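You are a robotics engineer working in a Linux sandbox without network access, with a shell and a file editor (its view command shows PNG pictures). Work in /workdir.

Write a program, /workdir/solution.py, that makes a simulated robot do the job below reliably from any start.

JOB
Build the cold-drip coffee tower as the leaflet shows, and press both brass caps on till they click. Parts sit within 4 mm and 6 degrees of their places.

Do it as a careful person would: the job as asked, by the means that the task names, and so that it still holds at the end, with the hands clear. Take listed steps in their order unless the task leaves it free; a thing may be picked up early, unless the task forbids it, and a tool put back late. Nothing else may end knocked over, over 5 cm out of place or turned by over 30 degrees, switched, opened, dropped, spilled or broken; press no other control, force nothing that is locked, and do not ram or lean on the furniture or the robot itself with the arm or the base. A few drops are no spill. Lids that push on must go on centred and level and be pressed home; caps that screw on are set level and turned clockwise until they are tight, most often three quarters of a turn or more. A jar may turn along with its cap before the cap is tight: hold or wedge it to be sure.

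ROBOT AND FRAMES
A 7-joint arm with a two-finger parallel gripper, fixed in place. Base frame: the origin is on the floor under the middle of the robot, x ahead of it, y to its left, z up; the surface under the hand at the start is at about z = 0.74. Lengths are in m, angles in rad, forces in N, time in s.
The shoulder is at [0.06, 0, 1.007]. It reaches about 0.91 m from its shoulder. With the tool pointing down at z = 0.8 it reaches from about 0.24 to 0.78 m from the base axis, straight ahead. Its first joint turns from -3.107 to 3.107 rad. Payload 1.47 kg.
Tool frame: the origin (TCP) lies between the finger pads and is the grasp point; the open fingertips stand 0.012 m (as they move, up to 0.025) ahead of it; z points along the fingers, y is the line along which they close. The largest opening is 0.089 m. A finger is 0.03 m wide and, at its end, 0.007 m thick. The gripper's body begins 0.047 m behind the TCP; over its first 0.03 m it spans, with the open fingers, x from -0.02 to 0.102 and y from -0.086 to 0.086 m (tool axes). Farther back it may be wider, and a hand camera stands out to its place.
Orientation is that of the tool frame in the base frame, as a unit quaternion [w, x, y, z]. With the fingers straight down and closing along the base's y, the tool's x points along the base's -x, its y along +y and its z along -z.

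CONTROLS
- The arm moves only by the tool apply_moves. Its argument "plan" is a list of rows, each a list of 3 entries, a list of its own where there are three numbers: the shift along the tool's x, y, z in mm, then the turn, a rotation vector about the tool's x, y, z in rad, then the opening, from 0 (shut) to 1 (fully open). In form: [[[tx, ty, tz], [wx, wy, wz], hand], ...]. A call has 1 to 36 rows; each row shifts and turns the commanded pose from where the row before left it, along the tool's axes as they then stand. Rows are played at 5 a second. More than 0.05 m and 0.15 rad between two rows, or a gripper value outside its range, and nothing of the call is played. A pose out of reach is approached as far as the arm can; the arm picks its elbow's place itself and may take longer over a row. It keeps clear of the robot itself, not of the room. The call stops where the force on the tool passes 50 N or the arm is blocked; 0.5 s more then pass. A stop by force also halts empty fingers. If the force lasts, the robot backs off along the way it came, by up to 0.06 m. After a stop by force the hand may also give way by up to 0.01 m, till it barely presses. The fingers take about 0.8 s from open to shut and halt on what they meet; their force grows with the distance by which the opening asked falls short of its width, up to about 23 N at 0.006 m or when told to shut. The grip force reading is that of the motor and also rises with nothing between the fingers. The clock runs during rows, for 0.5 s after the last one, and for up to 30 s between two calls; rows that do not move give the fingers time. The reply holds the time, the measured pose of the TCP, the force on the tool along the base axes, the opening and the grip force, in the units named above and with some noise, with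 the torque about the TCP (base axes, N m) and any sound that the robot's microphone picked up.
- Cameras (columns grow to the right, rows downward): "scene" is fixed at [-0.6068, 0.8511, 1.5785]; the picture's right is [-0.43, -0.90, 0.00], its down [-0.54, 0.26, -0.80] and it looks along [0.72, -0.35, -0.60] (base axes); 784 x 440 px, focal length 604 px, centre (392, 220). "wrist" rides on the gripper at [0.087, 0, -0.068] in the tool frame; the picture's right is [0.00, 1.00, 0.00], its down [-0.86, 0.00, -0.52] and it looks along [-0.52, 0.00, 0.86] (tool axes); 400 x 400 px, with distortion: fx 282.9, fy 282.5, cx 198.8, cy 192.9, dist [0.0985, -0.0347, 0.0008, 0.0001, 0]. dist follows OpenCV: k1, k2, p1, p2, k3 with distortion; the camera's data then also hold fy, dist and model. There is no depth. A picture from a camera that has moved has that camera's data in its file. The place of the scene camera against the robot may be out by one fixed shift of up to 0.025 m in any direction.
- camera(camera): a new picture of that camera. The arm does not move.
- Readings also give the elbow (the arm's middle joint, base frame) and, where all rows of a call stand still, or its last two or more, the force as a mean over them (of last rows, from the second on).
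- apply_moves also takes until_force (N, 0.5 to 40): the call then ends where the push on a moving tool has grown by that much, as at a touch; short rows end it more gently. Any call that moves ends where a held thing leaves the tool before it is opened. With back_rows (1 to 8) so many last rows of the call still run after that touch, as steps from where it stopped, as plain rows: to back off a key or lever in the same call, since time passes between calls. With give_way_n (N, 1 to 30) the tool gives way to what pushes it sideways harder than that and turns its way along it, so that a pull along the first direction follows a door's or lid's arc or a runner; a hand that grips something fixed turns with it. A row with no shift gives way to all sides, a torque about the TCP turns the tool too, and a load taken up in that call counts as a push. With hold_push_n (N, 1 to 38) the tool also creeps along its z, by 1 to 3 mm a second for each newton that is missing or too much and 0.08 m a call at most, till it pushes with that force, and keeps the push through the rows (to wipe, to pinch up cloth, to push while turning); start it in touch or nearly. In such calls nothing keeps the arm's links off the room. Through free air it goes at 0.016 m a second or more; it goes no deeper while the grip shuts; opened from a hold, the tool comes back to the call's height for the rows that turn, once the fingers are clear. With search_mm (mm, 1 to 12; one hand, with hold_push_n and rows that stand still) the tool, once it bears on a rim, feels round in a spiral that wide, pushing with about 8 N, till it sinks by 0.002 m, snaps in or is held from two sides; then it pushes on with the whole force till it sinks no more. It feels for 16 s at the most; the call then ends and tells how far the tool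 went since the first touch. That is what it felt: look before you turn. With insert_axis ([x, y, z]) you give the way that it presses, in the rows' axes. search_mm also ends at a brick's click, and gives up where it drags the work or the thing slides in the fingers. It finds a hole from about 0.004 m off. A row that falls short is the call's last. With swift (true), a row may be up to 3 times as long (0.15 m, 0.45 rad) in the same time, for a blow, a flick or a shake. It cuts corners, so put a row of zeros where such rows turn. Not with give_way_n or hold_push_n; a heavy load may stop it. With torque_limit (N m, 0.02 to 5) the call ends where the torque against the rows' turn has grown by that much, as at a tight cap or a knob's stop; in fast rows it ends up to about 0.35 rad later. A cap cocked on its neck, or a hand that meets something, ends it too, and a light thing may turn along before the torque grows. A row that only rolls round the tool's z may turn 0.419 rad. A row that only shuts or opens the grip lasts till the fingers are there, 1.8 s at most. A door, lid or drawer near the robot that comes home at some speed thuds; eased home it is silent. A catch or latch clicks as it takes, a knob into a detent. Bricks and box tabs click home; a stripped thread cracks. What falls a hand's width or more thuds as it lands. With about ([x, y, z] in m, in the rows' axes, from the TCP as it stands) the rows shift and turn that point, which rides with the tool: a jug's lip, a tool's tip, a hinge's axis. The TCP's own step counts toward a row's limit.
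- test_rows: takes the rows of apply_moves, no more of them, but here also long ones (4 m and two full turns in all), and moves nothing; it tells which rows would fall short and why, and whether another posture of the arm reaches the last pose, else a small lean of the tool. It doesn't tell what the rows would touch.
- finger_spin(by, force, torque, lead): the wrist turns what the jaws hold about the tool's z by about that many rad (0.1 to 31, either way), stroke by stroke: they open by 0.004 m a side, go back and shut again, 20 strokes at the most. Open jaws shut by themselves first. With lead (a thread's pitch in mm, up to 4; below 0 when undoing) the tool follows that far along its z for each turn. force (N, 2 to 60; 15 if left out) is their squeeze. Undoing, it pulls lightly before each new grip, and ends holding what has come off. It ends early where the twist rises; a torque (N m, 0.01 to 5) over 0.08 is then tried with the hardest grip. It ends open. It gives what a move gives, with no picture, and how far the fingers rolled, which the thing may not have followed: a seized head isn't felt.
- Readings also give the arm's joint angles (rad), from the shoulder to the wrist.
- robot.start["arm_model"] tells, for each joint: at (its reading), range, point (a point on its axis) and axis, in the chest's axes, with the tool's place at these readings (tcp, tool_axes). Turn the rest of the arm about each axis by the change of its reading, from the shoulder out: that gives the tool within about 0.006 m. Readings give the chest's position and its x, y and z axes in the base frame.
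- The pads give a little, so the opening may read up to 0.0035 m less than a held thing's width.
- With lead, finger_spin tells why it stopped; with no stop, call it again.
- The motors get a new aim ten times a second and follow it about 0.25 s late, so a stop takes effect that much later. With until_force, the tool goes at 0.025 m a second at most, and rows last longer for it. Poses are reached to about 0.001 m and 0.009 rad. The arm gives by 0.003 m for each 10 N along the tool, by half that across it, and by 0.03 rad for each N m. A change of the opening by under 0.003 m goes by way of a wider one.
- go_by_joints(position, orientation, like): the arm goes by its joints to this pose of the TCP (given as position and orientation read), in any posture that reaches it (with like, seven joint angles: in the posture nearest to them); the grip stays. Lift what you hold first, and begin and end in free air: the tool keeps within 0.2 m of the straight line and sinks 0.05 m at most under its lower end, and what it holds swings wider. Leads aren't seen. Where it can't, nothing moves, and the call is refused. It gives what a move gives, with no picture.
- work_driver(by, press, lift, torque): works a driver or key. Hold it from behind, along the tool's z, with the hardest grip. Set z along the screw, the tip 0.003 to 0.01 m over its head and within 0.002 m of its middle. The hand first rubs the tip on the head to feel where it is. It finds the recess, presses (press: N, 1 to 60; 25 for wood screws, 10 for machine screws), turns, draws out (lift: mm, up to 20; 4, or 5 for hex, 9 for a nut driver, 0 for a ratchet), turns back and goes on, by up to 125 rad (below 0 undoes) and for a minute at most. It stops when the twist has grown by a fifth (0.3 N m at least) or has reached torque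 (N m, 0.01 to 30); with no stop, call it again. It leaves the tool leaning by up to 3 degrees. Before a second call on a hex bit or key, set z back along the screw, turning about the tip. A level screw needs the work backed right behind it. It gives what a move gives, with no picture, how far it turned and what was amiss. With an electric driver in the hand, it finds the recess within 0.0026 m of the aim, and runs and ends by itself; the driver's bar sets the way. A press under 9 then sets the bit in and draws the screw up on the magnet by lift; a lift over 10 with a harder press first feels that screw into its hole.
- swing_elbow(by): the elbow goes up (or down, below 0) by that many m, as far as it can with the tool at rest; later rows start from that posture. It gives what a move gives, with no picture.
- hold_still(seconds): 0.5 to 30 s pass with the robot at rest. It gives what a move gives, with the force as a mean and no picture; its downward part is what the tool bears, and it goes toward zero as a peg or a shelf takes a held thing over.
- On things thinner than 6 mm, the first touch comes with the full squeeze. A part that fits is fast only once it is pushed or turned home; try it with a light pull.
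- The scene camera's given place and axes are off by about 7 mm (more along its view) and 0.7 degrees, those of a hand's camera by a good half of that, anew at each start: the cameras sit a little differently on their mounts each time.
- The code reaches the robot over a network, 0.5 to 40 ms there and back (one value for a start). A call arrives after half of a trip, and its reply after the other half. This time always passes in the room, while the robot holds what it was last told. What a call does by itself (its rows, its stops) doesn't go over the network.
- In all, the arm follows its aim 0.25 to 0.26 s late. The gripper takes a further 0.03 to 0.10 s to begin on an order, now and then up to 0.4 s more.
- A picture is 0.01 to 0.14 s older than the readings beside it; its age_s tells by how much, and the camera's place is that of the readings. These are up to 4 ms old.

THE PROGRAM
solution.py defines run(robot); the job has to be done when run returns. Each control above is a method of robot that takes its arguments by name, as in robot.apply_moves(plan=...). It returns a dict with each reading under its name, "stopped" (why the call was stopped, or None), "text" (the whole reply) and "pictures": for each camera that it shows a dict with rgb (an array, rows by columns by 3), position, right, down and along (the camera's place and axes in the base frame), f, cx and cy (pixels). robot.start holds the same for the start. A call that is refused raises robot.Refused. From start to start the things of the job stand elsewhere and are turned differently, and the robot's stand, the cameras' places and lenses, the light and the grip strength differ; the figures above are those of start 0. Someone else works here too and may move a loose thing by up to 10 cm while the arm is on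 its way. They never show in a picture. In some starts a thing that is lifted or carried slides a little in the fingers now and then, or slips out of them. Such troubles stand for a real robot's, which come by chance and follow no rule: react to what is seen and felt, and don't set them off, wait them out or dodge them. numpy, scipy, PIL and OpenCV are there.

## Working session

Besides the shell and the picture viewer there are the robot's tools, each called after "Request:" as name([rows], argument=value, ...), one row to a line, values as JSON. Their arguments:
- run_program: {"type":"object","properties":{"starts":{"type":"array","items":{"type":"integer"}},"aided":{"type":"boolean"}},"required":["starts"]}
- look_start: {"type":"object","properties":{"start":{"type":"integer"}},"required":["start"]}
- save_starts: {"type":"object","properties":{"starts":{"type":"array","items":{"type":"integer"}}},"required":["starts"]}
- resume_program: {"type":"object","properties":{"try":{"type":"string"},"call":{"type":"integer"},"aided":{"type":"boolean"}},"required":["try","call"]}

Start 0 reads:
time: 0.0
position: [0.4452, 0.0945, 1.0718]
orientation: [0.0, 0.0, 1.0, 0.0]
contact_force: [0.3, 1.3, 0.2]
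wrist_torque: [-0.01, -0.02, 0.0]
opening: 0.0887
gripper_force: 0.0
joint angles: [1.553, -0.632, -0.967, 1.998, -0.508, 1.541, -2.435]
elbow: [0.1005, -0.1498, 1.2613]
chest position: [-0.0001, 0.0002, 1.0069]
chest axes: [[1.0, 0.0, 0.0], [0.0, 1.0, 0.0], [0.0, 0.0, 1.0]]
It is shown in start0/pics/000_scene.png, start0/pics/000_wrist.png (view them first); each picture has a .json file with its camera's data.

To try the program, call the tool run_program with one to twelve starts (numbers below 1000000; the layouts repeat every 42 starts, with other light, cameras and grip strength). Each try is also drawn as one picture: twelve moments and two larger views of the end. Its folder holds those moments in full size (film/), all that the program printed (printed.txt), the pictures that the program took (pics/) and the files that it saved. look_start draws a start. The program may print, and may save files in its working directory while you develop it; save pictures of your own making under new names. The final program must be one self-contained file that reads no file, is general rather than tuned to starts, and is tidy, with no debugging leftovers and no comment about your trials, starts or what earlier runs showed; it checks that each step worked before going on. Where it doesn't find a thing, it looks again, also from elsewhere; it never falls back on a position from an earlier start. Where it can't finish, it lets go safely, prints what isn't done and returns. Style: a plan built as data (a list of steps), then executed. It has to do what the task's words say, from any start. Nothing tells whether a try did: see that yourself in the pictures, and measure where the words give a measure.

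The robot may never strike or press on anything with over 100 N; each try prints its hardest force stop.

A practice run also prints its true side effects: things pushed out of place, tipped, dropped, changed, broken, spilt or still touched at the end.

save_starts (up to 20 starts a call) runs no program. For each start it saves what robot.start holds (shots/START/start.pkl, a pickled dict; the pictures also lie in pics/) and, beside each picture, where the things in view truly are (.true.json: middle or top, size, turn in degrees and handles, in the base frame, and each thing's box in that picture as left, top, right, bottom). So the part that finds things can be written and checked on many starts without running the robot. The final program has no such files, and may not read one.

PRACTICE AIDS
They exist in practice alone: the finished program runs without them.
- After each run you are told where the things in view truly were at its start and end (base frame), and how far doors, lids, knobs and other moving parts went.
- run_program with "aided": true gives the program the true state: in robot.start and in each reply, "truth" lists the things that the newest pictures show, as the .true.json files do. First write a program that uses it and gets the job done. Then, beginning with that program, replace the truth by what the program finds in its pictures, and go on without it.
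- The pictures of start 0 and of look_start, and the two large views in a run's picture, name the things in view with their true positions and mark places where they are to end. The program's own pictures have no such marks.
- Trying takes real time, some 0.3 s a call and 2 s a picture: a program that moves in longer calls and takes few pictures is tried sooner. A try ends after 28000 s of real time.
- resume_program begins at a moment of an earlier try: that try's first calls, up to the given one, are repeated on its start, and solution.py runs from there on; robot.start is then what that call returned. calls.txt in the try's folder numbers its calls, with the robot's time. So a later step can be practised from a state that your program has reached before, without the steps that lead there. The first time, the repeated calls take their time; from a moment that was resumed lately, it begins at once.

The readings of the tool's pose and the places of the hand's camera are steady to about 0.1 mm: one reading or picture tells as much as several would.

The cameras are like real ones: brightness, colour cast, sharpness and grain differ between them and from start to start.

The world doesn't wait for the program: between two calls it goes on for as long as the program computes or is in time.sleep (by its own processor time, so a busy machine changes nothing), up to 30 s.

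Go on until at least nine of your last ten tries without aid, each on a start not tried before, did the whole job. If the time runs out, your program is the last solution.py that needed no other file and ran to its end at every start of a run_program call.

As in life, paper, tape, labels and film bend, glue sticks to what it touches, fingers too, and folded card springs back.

View /workdir/start0/pics/000_scene.png

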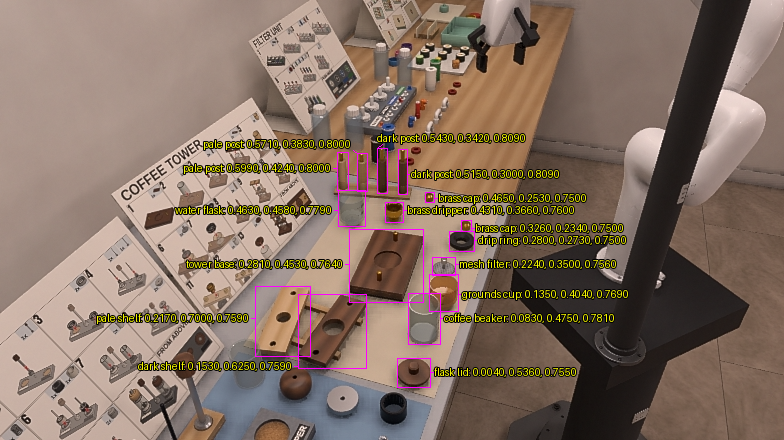

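View /workdir/start0/pics/000_wrist.png

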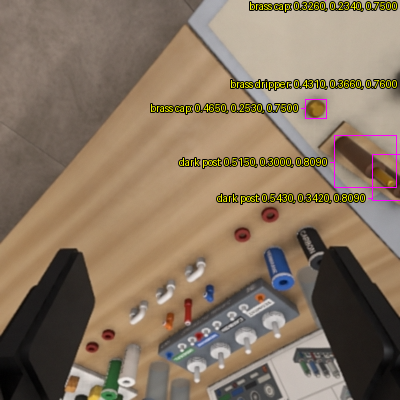

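```bash
cd /workdir; ls -laR . | head -50; cat start0/pics/*.json; nproc; free -g; python3 -c "import cv2, scipy, numpy; print(cv2.__version__, scipy.__version__, numpy.__version__)"; pip list 2>/dev/null
```

```text
.:
total 16
drwxr-xr-x  4 agent agent 4096 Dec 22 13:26 .
drwxr-xr-x 22 root  root  4096 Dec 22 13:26 ..
drwxr-xr-x  2 agent agent 4096 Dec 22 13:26 pics
drwxr-xr-x  3 agent agent 4096 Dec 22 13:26 start0

./pics:
total 8
drwxr-xr-x 2 agent agent 4096 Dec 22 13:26 .
drwxr-xr-x 4 agent agent 4096 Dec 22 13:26 ..

./start0:
total 12
drwxr-xr-x 3 agent agent 4096 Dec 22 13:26 .
drwxr-xr-x 4 agent agent 4096 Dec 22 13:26 ..
drwxr-xr-x 2 agent agent 4096 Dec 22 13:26 pics

./start0/pics:
total 736
drwxr-xr-x 2 agent agent   4096 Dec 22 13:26 .
drwxr-xr-x 3 agent agent   4096 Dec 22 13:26 ..
-rw-r--r-- 1 agent agent    198 Jan  1  1970 000_scene.json
-rw-r--r-- 1 agent agent 520525 Jan  1  1970 000_scene.png
-rw-r--r-- 1 agent agent    271 Jan  1  1970 000_wrist.json
-rw-r--r-- 1 agent agent 209844 Jan  1  1970 000_wrist.png
{"position": [-0.6068, 0.8511, 1.5785], "right": [-0.4317, -0.902, 0.0], "down": [-0.5392, 0.258, -0.8017], "along": [0.7231, -0.3461, -0.5977], "f": 604.4, "cx": 392.0, "cy": 220.0, "age_s": 0.137}{"position": [0.3576, 0.0946, 1.14], "right": [0.0006, 1.0, 0.0008], "down": [0.8551, -0.0009, 0.5184], "along": [0.5184, 0.0003, -0.8551], "f": 282.9, "cx": 198.8, "cy": 192.9, "fy": 282.5, "dist": [0.0985, -0.0347, 0.0008, 0.0001, 0], "model": "radial", "age_s": 0.131}2
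               total        used        free      shared  buff/cache   available
Mem:               3           0           3           0           0           3
Swap:              0           0           0
4.12.0 1.16.1 2.3.5
```

Request:
save_starts(starts=[0,1,2,3,4,5,6,7,8,9,10,11,12,13,14,15,16,17,18,19])

```text
shots/0: start.pkl, pics/000_scene.true.json, pics/000_wrist.true.json
shots/1: start.pkl, pics/000_scene.true.json, pics/000_wrist.true.json
shots/2: start.pkl, pics/000_scene.true.json, pics/000_wrist.true.json
shots/3: start.pkl, pics/000_scene.true.json, pics/000_wrist.true.json
shots/4: start.pkl, pics/000_scene.true.json, pics/000_wrist.true.json
shots/5: start.pkl, pics/000_scene.true.json, pics/000_wrist.true.json
shots/6: start.pkl, pics/000_scene.true.json, pics/000_wrist.true.json
shots/7: start.pkl, pics/000_scene.true.json, pics/000_wrist.true.json
shots/8: start.pkl, pics/000_scene.true.json, pics/000_wrist.true.json
shots/9: start.pkl, pics/000_scene.true.json, pics/000_wrist.true.json
shots/10: start.pkl, pics/000_scene.true.json, pics/000_wrist.true.json
shots/11: start.pkl, pics/000_scene.true.json, pics/000_wrist.true.json
shots/12: start.pkl, pics/000_scene.true.json, pics/000_wrist.true.json
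shots/13: start.pkl, pics/000_scene.true.json, pics/000_wrist.true.json
shots/14: start.pkl, pics/000_scene.true.json, pics/000_wrist.true.json
shots/15: start.pkl, pics/000_scene.true.json, pics/000_wrist.true.json
shots/16: start.pkl, pics/000_scene.true.json, pics/000_wrist.true.json
shots/17: start.pkl, pics/000_scene.true.json, pics/000_wrist.true.json
shots/18: start.pkl, pics/000_scene.true.json, pics/000_wrist.true.json
shots/19: start.pkl, pics/000_scene.true.json, pics/000_wrist.true.json
```

Request:
look_start(start=1)

```text
time: 0.0
position: [0.4019, 0.3515, 1.0422]
orientation: [0.0, 0.0, 1.0, 0.0]
contact_force: [0.4, 0.2, -0.4]
wrist_torque: [0.02, -0.02, -0.02]
opening: 0.0888
gripper_force: 0.1
joint angles: [0.798, 0.037, 0.002, 1.782, 0.0, 1.323, -2.342]
elbow: [0.1036, 0.044, 1.2959]
chest position: [-0.0001, 0.0001, 1.0071]
chest axes: [[1.0, 0.0, 0.0], [0.0, 1.0, 0.0], [0.0, 0.0, 1.0]]
pictures: runs/002_start1/pics/000_scene.png, runs/002_start1/pics/000_wrist.png
```

```bash
cd /workdir; python3 -c "
import json
d=json.load(open('shots/0/pics/000_scene.true.json'))
print(type(d))
for k in (d if isinstance(d,list) else d.items()): print(k)
import pickle
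s=pickle.load(open('shots/0/start.pkl','rb'))
for k,v in s.items():
    if k!='pictures': print(k,v)
for k,v in s['pictures'].items():
    print(k,{a:(b if a!='rgb' else b.shape) for a,b in v.items()})
"
```

```text
<class 'dict'>
('time_s', 0.0)
('things', [{'name': 'tower base', 'centre': [0.281, 0.453, 0.764], 'size': [0.19, 0.11, 0.046], 'yaw': -40.0, 'tilt': 0, 'foot_top_z': [0.741, 0.787], 'box': [349, 229, 423, 302]}, {'name': 'coffee beaker', 'centre': [0.083, 0.475, 0.781], 'size': [0.056, 0.056, 0.078], 'yaw': -44.0, 'tilt': 0, 'foot_top_z': [0.742, 0.82], 'box': [408, 293, 440, 344]}, {'name': 'dark post', 'centre': [0.515, 0.3, 0.809], 'size': [0.022, 0.022, 0.12], 'yaw': -34.0, 'tilt': 0, 'foot_top_z': [0.749, 0.869], 'box': [398, 149, 407, 194]}, {'name': 'pale post', 'centre': [0.571, 0.383, 0.8], 'size': [0.022, 0.022, 0.102], 'yaw': -34.0, 'tilt': 0, 'foot_top_z': [0.749, 0.851], 'box': [357, 153, 367, 191]}, {'name': 'dark post', 'centre': [0.543, 0.342, 0.809], 'size': [0.022, 0.022, 0.12], 'yaw': -34.0, 'tilt': 0, 'foot_top_z': [0.749, 0.869], 'box': [377, 148, 387, 193]}, {'name': 'pale post', 'centre': [0.599, 0.424, 0.8], 'size': [0.022, 0.022, 0.102], 'yaw': -34.0, 'tilt': 0, 'foot_top_z': [0.749, 0.851], 'box': [337, 152, 348, 190]}, {'name': 'dark shelf', 'centre': [0.153, 0.625, 0.759], 'size': [0.164, 0.056, 0.012], 'yaw': -49.0, 'tilt': 0, 'foot_top_z': [0.753, 0.765], 'box': [298, 294, 366, 368]}, {'name': 'pale shelf', 'centre': [0.217, 0.7, 0.759], 'size': [0.164, 0.056, 0.012], 'yaw': -34.0, 'tilt': 0, 'foot_top_z': [0.753, 0.765], 'box': [255, 286, 310, 356]}, {'name': 'grounds cup', 'centre': [0.135, 0.404, 0.769], 'size': [0.056, 0.056, 0.054], 'yaw': -21.0, 'tilt': 0, 'foot_top_z': [0.742, 0.796], 'box': [429, 274, 458, 311]}, {'name':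 'mesh filter', 'centre': [0.224, 0.35, 0.756], 'size': [0.047, 0.047, 0.03], 'yaw': -35.0, 'tilt': 0, 'foot_top_z': [0.741, 0.771], 'box': [432, 257, 455, 275]}, {'name': 'drip ring', 'centre': [0.28, 0.273, 0.75], 'size': [0.056, 0.056, 0.016], 'yaw': -130.0, 'tilt': 0, 'foot_top_z': [0.742, 0.758], 'box': [449, 231, 474, 251]}, {'name': 'brass dripper', 'centre': [0.431, 0.366, 0.76], 'size': [0.042, 0.042, 0.036], 'yaw': 9.0, 'tilt': 0, 'foot_top_z': [0.741, 0.778], 'box': [385, 202, 403, 222]}, {'name': 'water flask', 'centre': [0.463, 0.458, 0.779], 'size': [0.058, 0.058, 0.074], 'yaw': -58.0, 'tilt': 0, 'foot_top_z': [0.741, 0.816], 'box': [338, 190, 365, 226]}, {'name': 'flask lid', 'centre': [0.004, 0.536, 0.755], 'size': [0.058, 0.058, 0.028], 'yaw': 5.0, 'tilt': 0, 'foot_top_z': [0.741, 0.769], 'box': [397, 358, 430, 387]}, {'name': 'brass cap', 'centre': [0.326, 0.234, 0.75], 'size': [0.022, 0.022, 0.017], 'yaw': -54.0, 'tilt': 0, 'foot_top_z': [0.742, 0.759], 'box': [461, 220, 471, 231]}, {'name': 'brass cap', 'centre': [0.465, 0.253, 0.75], 'size': [0.022, 0.022, 0.017], 'yaw': -96.0, 'tilt': 0, 'foot_top_z': [0.742, 0.759], 'box': [425, 192, 434, 202]}])
stopped None
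text time: 0.0
position: [0.4452, 0.0945, 1.0718]
orientation: [0.0, 0.0, 1.0, 0.0]
contact_force: [0.3, 1.3, 0.2]
wrist_torque: [-0.01, -0.02, 0.0]
opening: 0.0887
gripper_force: 0.0
joint angles: [1.553, -0.632, -0.967, 1.998, -0.508, 1.541, -2.435]
elbow: [0.1005, -0.1498, 1.2613]
chest position: [-0.0001, 0.0002, 1.0069]
chest axes: [[1.0, 0.0, 0.0], [0.0, 1.0, 0.0], [0.0, 0.0, 1.0]]
time 0.0
position [0.4452, 0.0945, 1.0718]
orientation [0.0, 0.0, 1.0, 0.0]
contact_force [0.3, 1.3, 0.2]
wrist_torque [-0.01, -0.02, 0.0]
opening 0.0887
gripper_force 0.0
joint angles [1.553, -0.632, -0.967, 1.998, -0.508, 1.541, -2.435]
elbow [0.1005, -0.1498, 1.2613]
chest position [-0.0001, 0.0002, 1.0069]
chest axes [[1.0, 0.0, 0.0], [0.0, 1.0, 0.0], [0.0, 0.0, 1.0]]
arm_model {'at': [1.55404, -0.63181, -0.96761, 1.99805, -0.50841, 1.54043, -2.43439], 'range': [[-3.05433, 3.05433], [-2.02458, 2.05949], [-3.05433, 3.05433], [-0.05236, 3.15905], [-3.05433, 3.05433], [-1.65806, 3.10669], [-3.05433, 3.05433]], 'point': [[0.06, 0.0, 0.0], [0.06, 0.0, 0.0], [0.0571, -0.173, 0.2364], [0.1007, -0.1497, 0.254], [0.3872, 0.0451, 0.3116], [0.3872, 0.0451, 0.3116], [0.4451, 0.0945, 0.2147]], 'axis': [[0.0, 0.0, 1.0], [-0.9999, 0.0167, 0.0], [-0.0099, -0.5905, 0.807], [-0.5561, 0.674, 0.4863], [0.7604, 0.6488, -0.0296], [-0.6491, 0.7607, -0.0002], [0.0008, 0.0004, -1.0]], 'slides': [False, False, False, False, False, False, False], 'tcp': [0.4452, 0.0945, 0.0649], 'tool_axes': [[-1.0, 0.0008, -0.0008], [0.0008, 1.0, 0.0004], [0.0008, 0.0004, -1.0]]}
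scene {'position': array([-0.6068,  0.8511,  1.5785]), 'right': array([-0.4317, -0.902 ,  0.    ]), 'down': array([-0.5392,  0.258 , -0.8017]), 'along': array([ 0.7231, -0.3461, -0.5977]), 'f': 604.4, 'cx': 392.0, 'cy': 220.0, 'age_s': 0.137, 'rgb': (440, 784, 3)}
wrist {'position': array([0.3576, 0.0946, 1.14  ]), 'right': array([6.e-04, 1.e+00, 8.e-04]), 'down': array([ 0.8551, -0.0009,  0.5184]), 'along': array([ 5.184e-01,  3.000e-04, -8.551e-01]), 'f': 282.9, 'cx': 198.8, 'cy': 192.9, 'fy': 282.5, 'dist': array([ 0.0985, -0.0347,  0.0008,  0.0001,  0.    ]), 'model': 'radial', 'age_s': 0.131, 'rgb': (400, 400, 3)}
```

View /workdir/runs/002_start1/pics/000_scene.png

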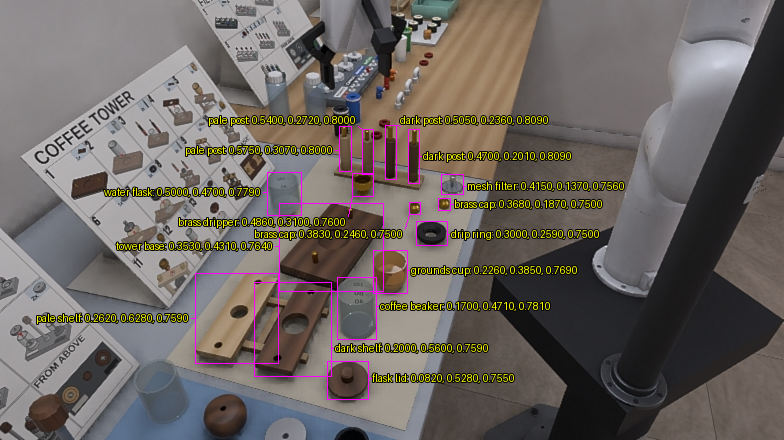

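View /workdir/runs/002_start1/pics/000_wrist.png

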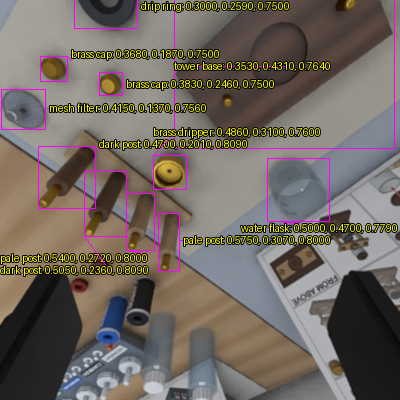

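Request:
save_starts(starts=[20,21,22,23,24,25,26,27,28,29,30,31,32,33,34,35,36,37,38,39])

```text
shots/20: start.pkl, pics/000_scene.true.json, pics/000_wrist.true.json
shots/21: start.pkl, pics/000_scene.true.json, pics/000_wrist.true.json
shots/22: start.pkl, pics/000_scene.true.json, pics/000_wrist.true.json
shots/23: start.pkl, pics/000_scene.true.json, pics/000_wrist.true.json
shots/24: start.pkl, pics/000_scene.true.json, pics/000_wrist.true.json
shots/25: start.pkl, pics/000_scene.true.json, pics/000_wrist.true.json
shots/26: start.pkl, pics/000_scene.true.json, pics/000_wrist.true.json
shots/27: start.pkl, pics/000_scene.true.json, pics/000_wrist.true.json
shots/28: start.pkl, pics/000_scene.true.json, pics/000_wrist.true.json
shots/29: start.pkl, pics/000_scene.true.json, pics/000_wrist.true.json
shots/30: start.pkl, pics/000_scene.true.json, pics/000_wrist.true.json
shots/31: start.pkl, pics/000_scene.true.json, pics/000_wrist.true.json
shots/32: start.pkl, pics/000_scene.true.json, pics/000_wrist.true.json
shots/33: start.pkl, pics/000_scene.true.json, pics/000_wrist.true.json
shots/34: start.pkl, pics/000_scene.true.json, pics/000_wrist.true.json
shots/35: start.pkl, pics/000_scene.true.json, pics/000_wrist.true.json
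shots/36: start.pkl, pics/000_scene.true.json, pics/000_wrist.true.json
shots/37: start.pkl, pics/000_scene.true.json, pics/000_wrist.true.json
shots/38: start.pkl, pics/000_scene.true.json, pics/000_wrist.true.json
shots/39: start.pkl, pics/000_scene.true.json, pics/000_wrist.true.json
```

```bash
cd /workdir; mkdir -p v; python3 -c "
import json,pickle,cv2,numpy as np
for g in range(4):
    ims=[]
    for i in range(g*6,g*6+6):
        s=pickle.load(open(f'shots/{i}/start.pkl','rb'))
        im=s['pictures']['scene']['rgb'][:,:,::-1].copy()
        cv2.putText(im,str(i),(10,30),0,1,(0,0,255),2)
        ims.append(im)
    cv2.imwrite(f'v/m{g}.png',np.vstack([np.hstack(ims[k:k+2]) for k in (0,2,4)]))
for i in range(40):
    d=json.load(open(f'shots/{i}/pics/000_scene.true.json'))
    s=pickle.load(open(f'shots/{i}/start.pkl','rb'))
    b=[t for t in d['things'] if t['name']=='tower base']
    print(i,len(d['things']),b and (b[0]['centre'],b[0]['size'],b[0]['yaw'],b[0]['foot_top_z']), s['position'],s['chest position'],s['pictures']['scene']['position'],s['pictures']['scene']['f'],s['pictures']['wrist']['f'])
"
```

```text
0 16 ([0.281, 0.453, 0.764], [0.19, 0.11, 0.046], -40.0, [0.741, 0.787]) [0.4452, 0.0945, 1.0718] [-0.0001, 0.0002, 1.0069] [-0.6068  0.8511  1.5785] 604.4 282.9
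1 16 ([0.353, 0.431, 0.764], [0.19, 0.11, 0.046], -51.0, [0.741, 0.787]) [0.4019, 0.3515, 1.0422] [-0.0001, 0.0001, 1.0071] [-0.3496  0.6828  1.4022] 538.2 282.9
2 16 ([0.343, 0.435, 0.764], [0.19, 0.11, 0.046], -45.0, [0.741, 0.787]) [0.4335, 0.1347, 1.0417] [0.0, -0.0, 1.007] [-0.3985  0.6044  1.3768] 509.1 282.9
3 16 ([0.401, 0.431, 0.764], [0.19, 0.11, 0.046], -52.0, [0.741, 0.787]) [0.3235, 0.3291, 1.0024] [-0.0, 0.0001, 1.0069] [ 0.4893 -0.3097  1.8075] 604.4 282.9
4 16 ([0.283, 0.596, 0.764], [0.19, 0.11, 0.046], -151.0, [0.741, 0.787]) [0.3465, 0.1129, 1.0109] [0.0, -0.0, 1.0071] [-0.4131  0.4565  1.4438] 585.0 282.9
5 16 ([0.494, 0.502, 0.764], [0.19, 0.11, 0.046], -61.0, [0.741, 0.787]) [0.3371, 0.3472, 1.0428] [-0.0, 0.0001, 1.0069] [ 0.5726 -0.4669  1.6102] 604.4 282.9
6 16 ([0.401, 0.35, 0.764], [0.19, 0.11, 0.046], 138.0, [0.741, 0.787]) [0.3643, 0.3498, 1.0921] [0.0001, -0.0001, 1.0071] [-0.1787  0.7209  1.4001] 512.7 282.9
7 16 ([0.292, 0.576, 0.764], [0.19, 0.11, 0.046], -45.0, [0.741, 0.787]) [0.3936, 0.116, 1.0949] [-0.0001, 0.0001, 1.0069] [-0.589   0.6505  1.7554] 604.4 282.9
8 16 ([0.4, 0.495, 0.764], [0.19, 0.11, 0.046], -43.0, [0.741, 0.787]) [0.3569, 0.2949, 1.0935] [-0.0, 0.0001, 1.007] [-0.2504  0.3648  1.4087] 546.7 282.9
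9 16 ([0.298, 0.538, 0.764], [0.19, 0.11, 0.046], -38.0, [0.741, 0.787]) [0.1783, 0.3764, 1.0484] [0.0, -0.0, 1.007] [ 0.3662 -0.0389  1.4235] 499.9 282.9
10 16 ([0.308, 0.47, 0.764], [0.19, 0.11, 0.046], -45.0, [0.741, 0.787]) [0.1991, 0.308, 1.0802] [-0.0, -0.0001, 1.0069] [-0.435   0.4458  1.3482] 512.6 282.9
11 16 ([0.324, 0.479, 0.764], [0.19, 0.11, 0.046], -50.0, [0.741, 0.787]) [0.4245, 0.1842, 1.0369] [0.0, 0.0001, 1.0071] [-0.3219  0.3697  1.6102] 480.3 282.9
12 16 ([0.405, 0.472, 0.764], [0.19, 0.11, 0.046], -44.0, [0.741, 0.787]) [0.0133, 0.3566, 1.085] [0.0001, 0.0001, 1.007] [-0.2678  0.8134  1.3907] 541.1 282.9
13 16 ([0.328, 0.44, 0.764], [0.19, 0.11, 0.046], -141.0, [0.741, 0.787]) [0.277, 0.3336, 1.021] [0.0, -0.0001, 1.007] [-0.596   0.8625  1.4922] 604.4 282.9
14 16 ([0.303, 0.498, 0.764], [0.19, 0.11, 0.046], -138.0, [0.741, 0.787]) [-0.0531, 0.4595, 1.009] [0.0001, 0.0, 1.0069] [-0.2889  0.9914  1.4447] 545.2 282.9
15 16 ([0.378, 0.541, 0.764], [0.19, 0.11, 0.046], -45.0, [0.741, 0.787]) [0.4437, 0.2624, 1.0531] [-0.0002, 0.0, 1.0068] [-0.4377  0.6648  1.7086] 604.4 282.9
16 16 ([0.431, 0.549, 0.764], [0.19, 0.11, 0.046], -142.0, [0.741, 0.787]) [0.2138, 0.3003, 1.0078] [0.0001, 0.0, 1.007] [ 0.7682 -0.0282  1.4684] 534.6 282.9
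17 16 ([0.297, 0.47, 0.764], [0.19, 0.11, 0.046], -46.0, [0.741, 0.787]) [0.0071, 0.5107, 1.0286] [0.0, -0.0001, 1.007] [-0.3393  0.9372  1.3246] 542.3 282.9
18 16 ([0.379, 0.531, 0.764], [0.19, 0.11, 0.046], -39.0, [0.741, 0.787]) [0.4809, 0.092, 0.9924] [0.0001, -0.0, 1.007] [-0.1853  0.594   1.5604] 428.0 282.9
19 16 ([0.32, 0.419, 0.764], [0.19, 0.11, 0.046], -36.0, [0.741, 0.787]) [0.4042, 0.2248, 1.0448] [-0.0001, -0.0, 1.0072] [-0.4637  0.5472  1.3357] 555.0 282.9
20 16 ([0.338, 0.507, 0.764], [0.19, 0.11, 0.046], -46.0, [0.741, 0.787]) [0.4068, 0.3461, 1.0389] [-0.0, 0.0, 1.007] [-0.2923  0.614   1.5797] 573.2 282.9
21 16 ([0.343, 0.576, 0.764], [0.19, 0.11, 0.046], -45.0, [0.741, 0.787]) [0.1632, 0.456, 1.0249] [0.0001, -0.0002, 1.007] [ 0.5402 -0.0049  1.4698] 604.4 282.9
22 16 ([0.414, 0.435, 0.764], [0.19, 0.11, 0.046], -45.0, [0.741, 0.787]) [0.4166, 0.1214, 1.058] [0.0001, -0.0, 1.007] [-0.194   0.66    1.4448] 449.1 282.9
23 16 ([0.343, 0.506, 0.764], [0.19, 0.11, 0.046], -45.0, [0.741, 0.787]) [0.2998, 0.2951, 1.0196] [-0.0002, 0.0, 1.0069] [-0.6887  0.7731  1.5775] 604.4 282.9
24 16 ([0.304, 0.521, 0.764], [0.19, 0.11, 0.046], 59.0, [0.741, 0.787]) [0.2893, 0.316, 0.9969] [0.0, 0.0002, 1.0068] [-0.476   0.8893  1.7236] 604.4 282.9
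25 16 ([0.292, 0.533, 0.764], [0.19, 0.11, 0.046], -40.0, [0.741, 0.787]) [0.1714, 0.3755, 1.0594] [0.0001, -0.0, 1.007] [-0.4321  0.6637  1.3161] 486.3 282.9
26 16 ([0.447, 0.47, 0.764], [0.19, 0.11, 0.046], 51.0, [0.741, 0.787]) [0.2136, 0.4478, 1.0595] [-0.0001, 0.0, 1.007] [ 0.6302 -0.5784  1.5851] 604.4 282.9
27 16 ([0.367, 0.517, 0.764], [0.19, 0.11, 0.046], -49.0, [0.741, 0.787]) [0.4517, 0.285, 1.0292] [0.0001, -0.0, 1.007] [-0.2966  0.4266  1.5278] 464.9 282.9
28 16 ([0.308, 0.541, 0.764], [0.19, 0.11, 0.046], -45.0, [0.741, 0.787]) [0.4231, 0.2177, 1.0078] [0.0001, 0.0001, 1.0069] [-0.3636  0.7556  1.332 ] 459.3 282.9
29 16 ([0.364, 0.499, 0.764], [0.19, 0.11, 0.046], -48.0, [0.741, 0.787]) [0.4454, 0.1259, 1.0072] [0.0002, 0.0001, 1.0071] [-0.3399  0.5506  1.3357] 474.7 282.9
30 16 ([0.338, 0.421, 0.764], [0.19, 0.11, 0.046], -48.0, [0.741, 0.787]) [0.0989, 0.3816, 1.0887] [-0.0, -0.0, 1.007] [ 0.5632 -0.0342  1.5329] 555.7 282.9
31 16 ([0.312, 0.477, 0.764], [0.19, 0.11, 0.046], -47.0, [0.741, 0.787]) [0.2077, 0.3491, 1.001] [0.0001, 0.0, 1.0071] [ 0.1916 -0.2778  1.3693] 583.3 282.9
32 16 ([0.494, 0.521, 0.764], [0.19, 0.11, 0.046], -45.0, [0.741, 0.787]) [0.3541, 0.3956, 1.0067] [0.0001, -0.0001, 1.007] [ 0.6428 -0.2545  1.3237] 551.2 282.9
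33 16 ([0.568, 0.112, 0.764], [0.19, 0.11, 0.046], -73.0, [0.741, 0.787]) [0.424, 0.0959, 1.0153] [0.0, -0.0, 1.0069] [ 0.32   -0.5601  1.3574] 501.7 282.9
34 16 ([0.372, -0.33, 0.764], [0.19, 0.11, 0.046], -33.0, [0.741, 0.787]) [0.2476, -0.3096, 1.0412] [0.0001, 0.0002, 1.007] [-0.6496 -0.5699  1.6126] 604.4 282.9
35 16 ([0.551, -0.017, 0.764], [0.19, 0.11, 0.046], -164.0, [0.741, 0.787]) [0.4086, -0.3437, 1.0613] [0.0, 0.0001, 1.0071] [0.2502 0.5001 1.5137] 432.0 282.9
36 16 ([0.362, 0.429, 0.764], [0.19, 0.11, 0.046], -36.0, [0.741, 0.787]) [0.0592, 0.3964, 1.0578] [0.0, 0.0, 1.007] [ 0.7049 -0.1591  1.4008] 604.4 282.9
37 16 ([0.386, 0.458, 0.764], [0.19, 0.11, 0.046], 33.0, [0.741, 0.787]) [0.3931, 0.3612, 1.0443] [-0.0, -0.0002, 1.0071] [ 0.4254 -0.2878  1.4711] 604.4 282.9
38 16 ([0.479, 0.051, 0.764], [0.19, 0.11, 0.046], -87.0, [0.741, 0.787]) [0.3677, 0.2081, 1.0778] [-0.0002, 0.0001, 1.007] [ 0.3634 -0.5337  1.4888] 599.0 282.9
39 16 ([0.374, 0.47, 0.764], [0.19, 0.11, 0.046], 65.0, [0.741, 0.787]) [0.4548, 0.0849, 1.0075] [-0.0002, -0.0, 1.0068] [-0.281   0.7312  1.3815] 489.7 282.9
```

View /workdir/v/m0.png

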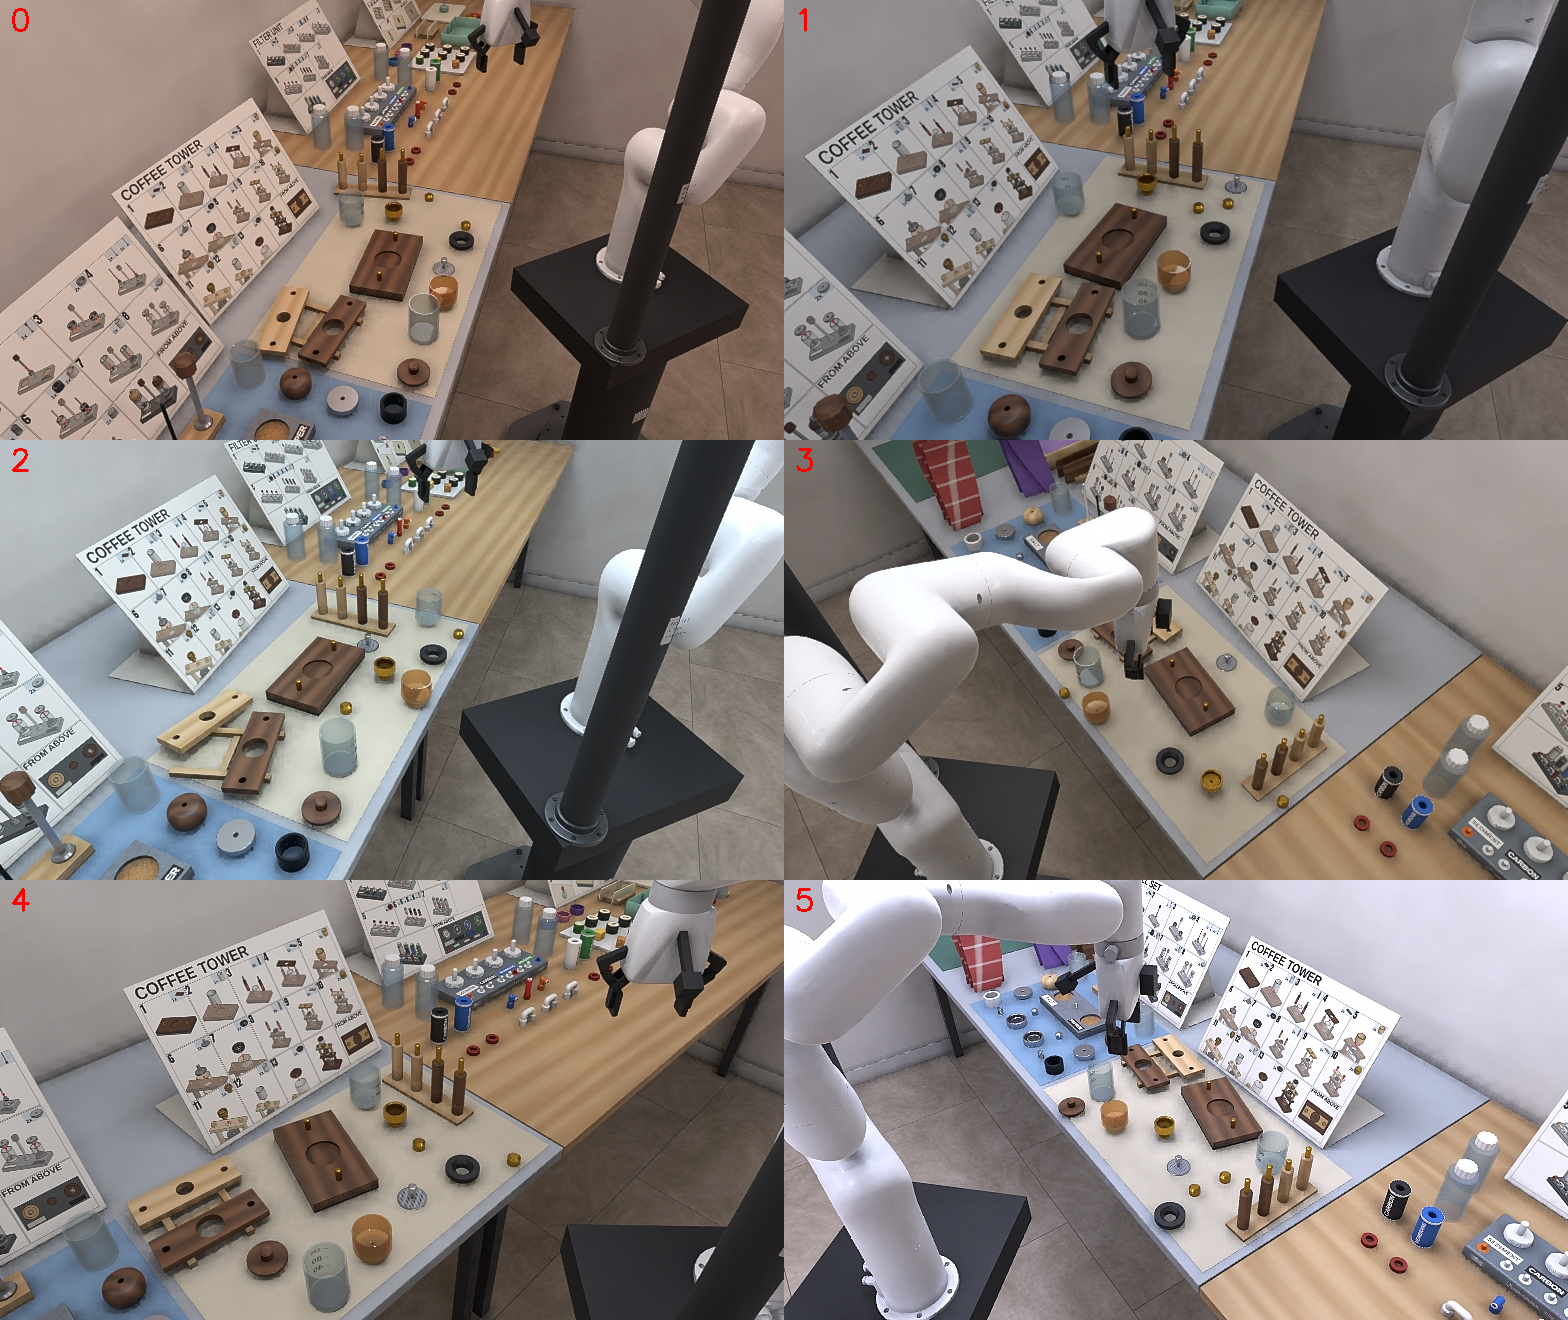

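Request:
save_starts(starts=[40,41,42,43,44,45,75,76,77,80,82,83,84,85,117,118,119,122,124,125])

```text
shots/40: start.pkl, pics/000_scene.true.json, pics/000_wrist.true.json
shots/41: start.pkl, pics/000_scene.true.json, pics/000_wrist.true.json
shots/42: start.pkl, pics/000_scene.true.json, pics/000_wrist.true.json
shots/43: start.pkl, pics/000_scene.true.json, pics/000_wrist.true.json
shots/44: start.pkl, pics/000_scene.true.json, pics/000_wrist.true.json
shots/45: start.pkl, pics/000_scene.true.json, pics/000_wrist.true.json
shots/75: start.pkl, pics/000_scene.true.json, pics/000_wrist.true.json
shots/76: start.pkl, pics/000_scene.true.json, pics/000_wrist.true.json
shots/77: start.pkl, pics/000_scene.true.json, pics/000_wrist.true.json
shots/80: start.pkl, pics/000_scene.true.json, pics/000_wrist.true.json
shots/82: start.pkl, pics/000_scene.true.json, pics/000_wrist.true.json
shots/83: start.pkl, pics/000_scene.true.json, pics/000_wrist.true.json
shots/84: start.pkl, pics/000_scene.true.json, pics/000_wrist.true.json
shots/85: start.pkl, pics/000_scene.true.json, pics/000_wrist.true.json
shots/117: start.pkl, pics/000_scene.true.json, pics/000_wrist.true.json
shots/118: start.pkl, pics/000_scene.true.json, pics/000_wrist.true.json
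shots/119: start.pkl, pics/000_scene.true.json, pics/000_wrist.true.json
shots/122: start.pkl, pics/000_scene.true.json, pics/000_wrist.true.json
shots/124: start.pkl, pics/000_scene.true.json, pics/000_wrist.true.json
shots/125: start.pkl, pics/000_scene.true.json, pics/000_wrist.true.json
```

```bash
cd /workdir; cat > mont.py <<'E'
import sys,pickle,cv2,numpy as np
ids=[int(a) for a in sys.argv[2:]]
ims=[]
for i in ids:
    s=pickle.load(open(f'shots/{i}/start.pkl','rb'))
    im=s['pictures']['scene']['rgb'][:,:,::-1].copy()
    cv2.putText(im,str(i),(10,30),0,1,(0,0,255),2)
    ims.append(im)
cv2.imwrite(sys.argv[1],np.vstack([np.hstack(ims[k:k+2]) for k in range(0,len(ims),2)]))
E
python3 mont.py v/a.png 33 34 35 38 40 41
python3 -c "
import json,pickle
for i in [0,42,84,1,43,85,33,75,117,34,76,118,40,82,41,83]:
    d=json.load(open(f'shots/{i}/pics/000_scene.true.json'))
    s=pickle.load(open(f'shots/{i}/start.pkl','rb'))
    b=[t for t in d['things'] if t['name']=='tower base']
    c=[t for t in d['things'] if t['name']=='flask lid']
    print(i,len(d['things']),b and (b[0]['centre'],b[0]['yaw'],b[0]['foot_top_z']),c and c[0]['centre'], s['position'],s['chest position'],s['pictures']['scene']['position'],s['pictures']['scene']['f'],s['pictures']['wrist']['f'])
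"
```

```text
0 16 ([0.281, 0.453, 0.764], -40.0, [0.741, 0.787]) [0.004, 0.536, 0.755] [0.4452, 0.0945, 1.0718] [-0.0001, 0.0002, 1.0069] [-0.6068  0.8511  1.5785] 604.4 282.9
42 16 ([0.281, 0.453, 0.764], -40.0, [0.741, 0.787]) [0.004, 0.536, 0.755] [0.1101, 0.4921, 1.0873] [-0.0, 0.0, 1.0072] [ 0.5802 -0.1635  1.3688] 551.6 282.9
84 16 ([0.281, 0.453, 0.764], -40.0, [0.741, 0.787]) [0.004, 0.536, 0.755] [0.0585, 0.5225, 1.0103] [0.0001, 0.0001, 1.0069] [ 0.252  -0.2277  1.411 ] 604.4 282.9
1 16 ([0.353, 0.431, 0.764], -51.0, [0.741, 0.787]) [0.082, 0.528, 0.755] [0.4019, 0.3515, 1.0422] [-0.0001, 0.0001, 1.0071] [-0.3496  0.6828  1.4022] 538.2 282.9
43 16 ([0.353, 0.431, 0.764], -51.0, [0.741, 0.787]) [0.082, 0.528, 0.755] [0.4508, 0.0242, 1.0457] [0.0, 0.0, 1.0072] [-0.1952  0.597   1.5262] 454.5 282.9
85 16 ([0.353, 0.431, 0.764], -51.0, [0.741, 0.787]) [0.082, 0.528, 0.755] [0.3166, 0.2532, 1.0107] [-0.0001, -0.0002, 1.007] [-0.4443  0.3661  1.3717] 604.4 282.9
33 16 ([0.568, 0.112, 0.764], -73.0, [0.741, 0.787]) [0.382, 0.379, 0.755] [0.424, 0.0959, 1.0153] [0.0, -0.0, 1.0069] [ 0.32   -0.5601  1.3574] 501.7 282.9
75 16 ([0.568, 0.112, 0.764], -73.0, [0.741, 0.787]) [0.382, 0.379, 0.755] [0.4262, 0.1701, 1.0099] [0.0001, -0.0001, 1.007] [ 0.3353 -0.4885  1.4555] 506.5 282.9
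117 16 ([0.568, 0.112, 0.764], -73.0, [0.741, 0.787]) [0.382, 0.379, 0.755] [0.332, -0.2499, 1.0069] [0.0001, -0.0001, 1.007] [0.2378 0.7278 1.3608] 454.5 282.9
34 16 ([0.372, -0.33, 0.764], -33.0, [0.741, 0.787]) [0.547, -0.059, 0.755] [0.2476, -0.3096, 1.0412] [0.0001, 0.0002, 1.007] [-0.6496 -0.5699  1.6126] 604.4 282.9
76 16 ([0.372, -0.33, 0.764], -33.0, [0.741, 0.787]) [0.547, -0.059, 0.755] [0.0215, -0.5306, 1.0258] [0.0001, 0.0, 1.0069] [0.6532 0.3792 1.3363] 510.4 282.9
118 16 ([0.372, -0.33, 0.764], -33.0, [0.741, 0.787]) [0.547, -0.059, 0.755] [0.1615, -0.3843, 0.9991] [-0.0, -0.0001, 1.0071] [0.6103 0.4849 1.3707] 582.7 282.9
40 16 ([0.379, 0.526, 0.764], 138.0, [0.741, 0.787]) [0.034, 0.565, 0.755] [0.1645, 0.484, 1.0224] [0.0002, -0.0, 1.007] [ 0.5817 -0.1665  1.4457] 604.4 282.9
82 16 ([0.379, 0.526, 0.764], 138.0, [0.741, 0.787]) [0.034, 0.565, 0.755] [0.0058, 0.3778, 1.0496] [-0.0001, 0.0001, 1.0071] [-0.2091  0.6633  1.5841] 443.3 282.9
41 16 ([0.451, 0.463, 0.764], -41.0, [0.741, 0.787]) [0.213, 0.519, 0.755] [0.1172, 0.3951, 0.989] [0.0, -0.0001, 1.0071] [ 0.696  -0.1419  1.4536] 604.4 282.9
83 16 ([0.451, 0.463, 0.764], -41.0, [0.741, 0.787]) [0.213, 0.519, 0.755] [0.2857, 0.4425, 1.0681] [-0.0002, -0.0001, 1.0068] [ 0.7675 -0.4311  1.6517] 604.4 282.9
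```

View /workdir/v/a.png

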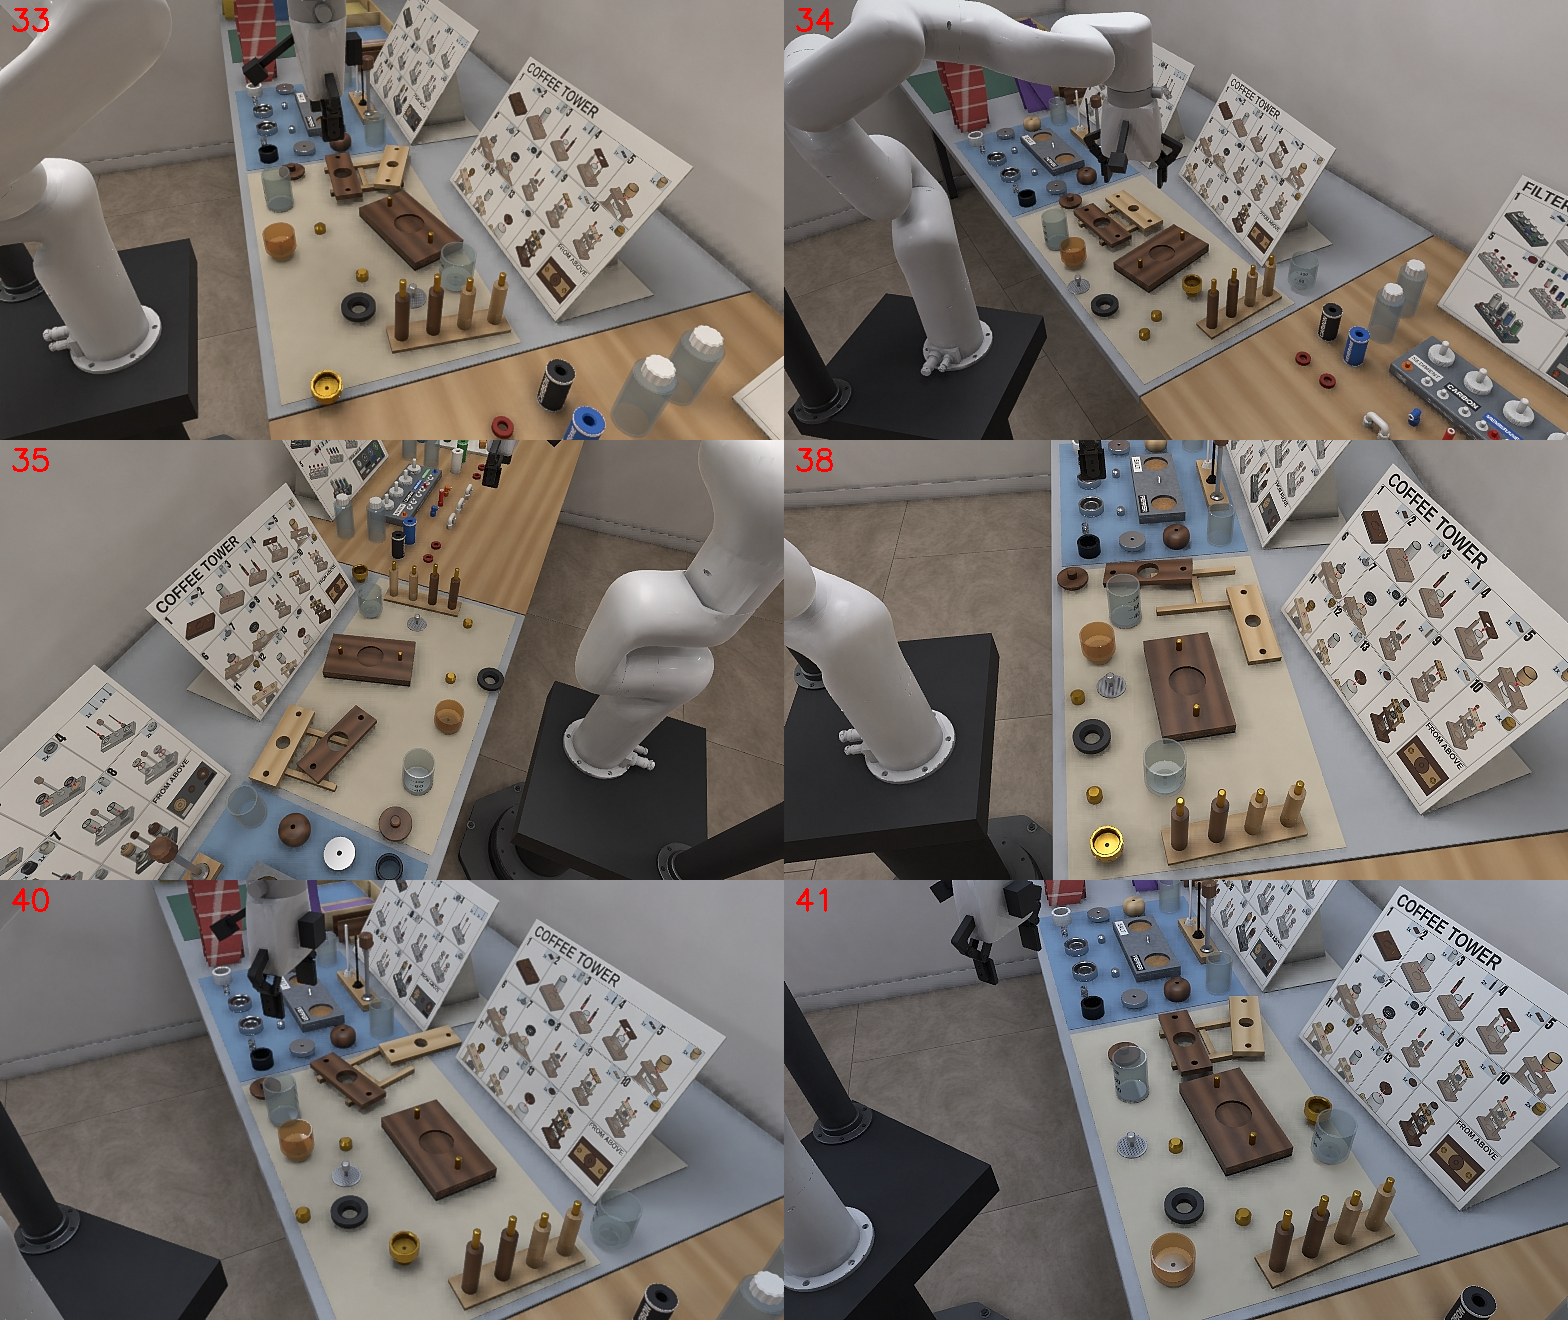

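View /workdir/v/a.png

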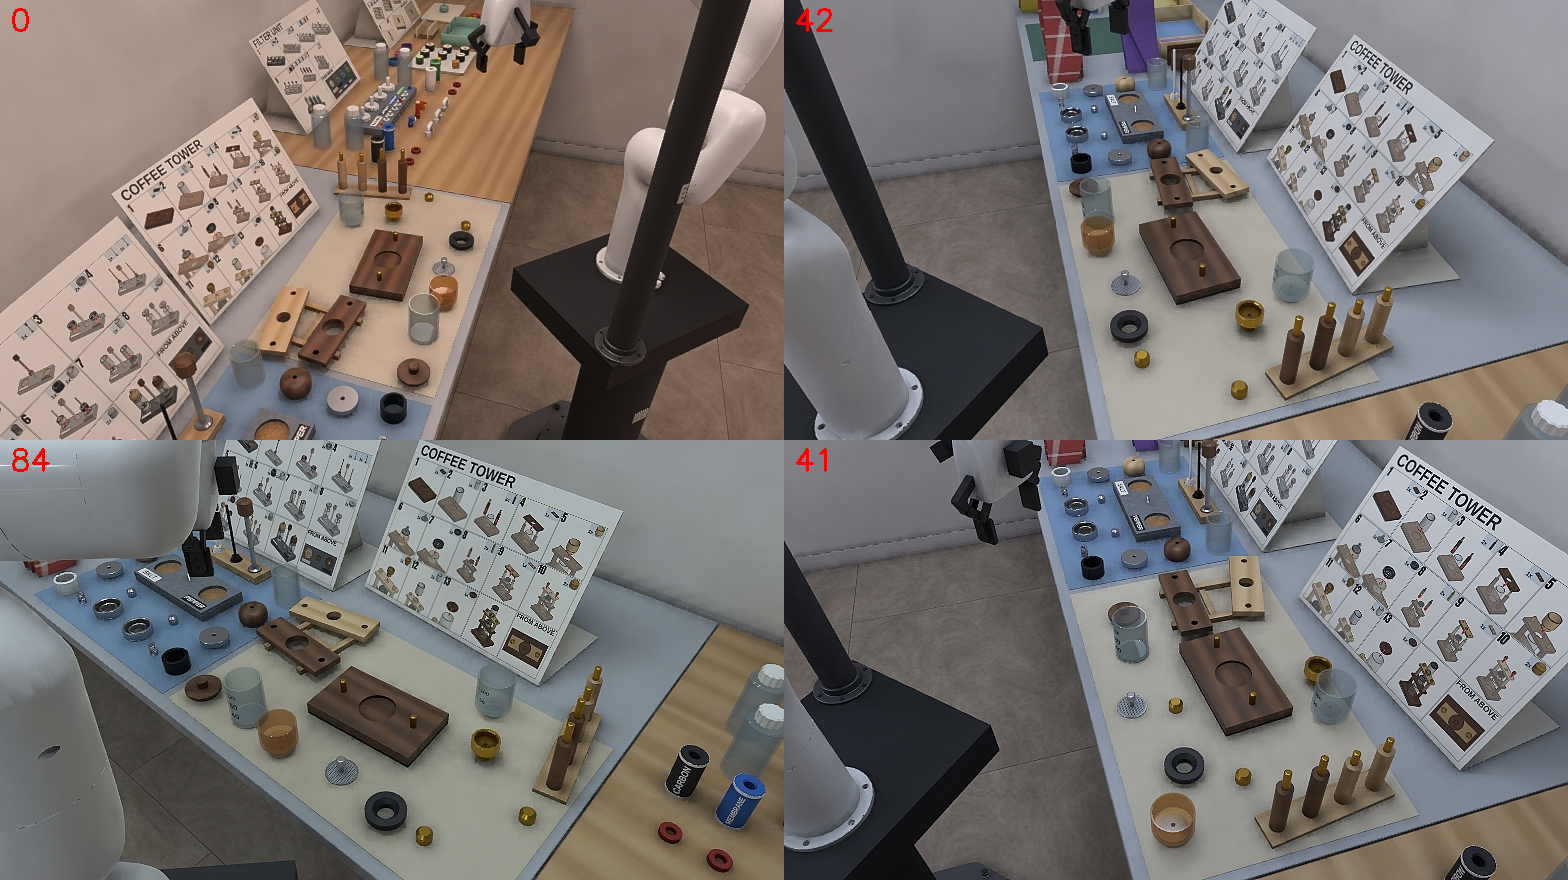

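```bash
cd /workdir; cat > tri.py <<'E'
import pickle,numpy as np
def ray(c,u,v):
    d=c['along']+c['right']*(u-c['cx'])/c['f']+c['down']*(v-c['cy'])/c['f']; return c['position'],d/np.linalg.norm(d)
def tri(rs):
    A=sum(np.eye(3)-np.outer(d,d) for o,d in rs); b=sum((np.eye(3)-np.outer(d,d))@o for o,d in rs); return np.linalg.solve(A,b)
C={i:pickle.load(open(f'shots/{i}/start.pkl','rb'))['pictures']['scene'] for i in (0,42,84)}
for n,a,b in [('tl',(113,188),(571,35)),('tr',(250,98),(710,139)),('br',(320,210),(576,292)),('bl',(205,330),(483,155)),('pole',(618,345),(108,283))]:
    print(n,tri([ray(C[0],*a),ray(C[42],*b)]).round(3))
E
python3 tri.py
```

```text
tl [0.37  0.909 1.008]
tr [0.633 0.605 1.003]
br [0.526 0.508 0.744]
bl [0.247 0.831 0.746]
pole [-0.121  0.169  0.753]
```

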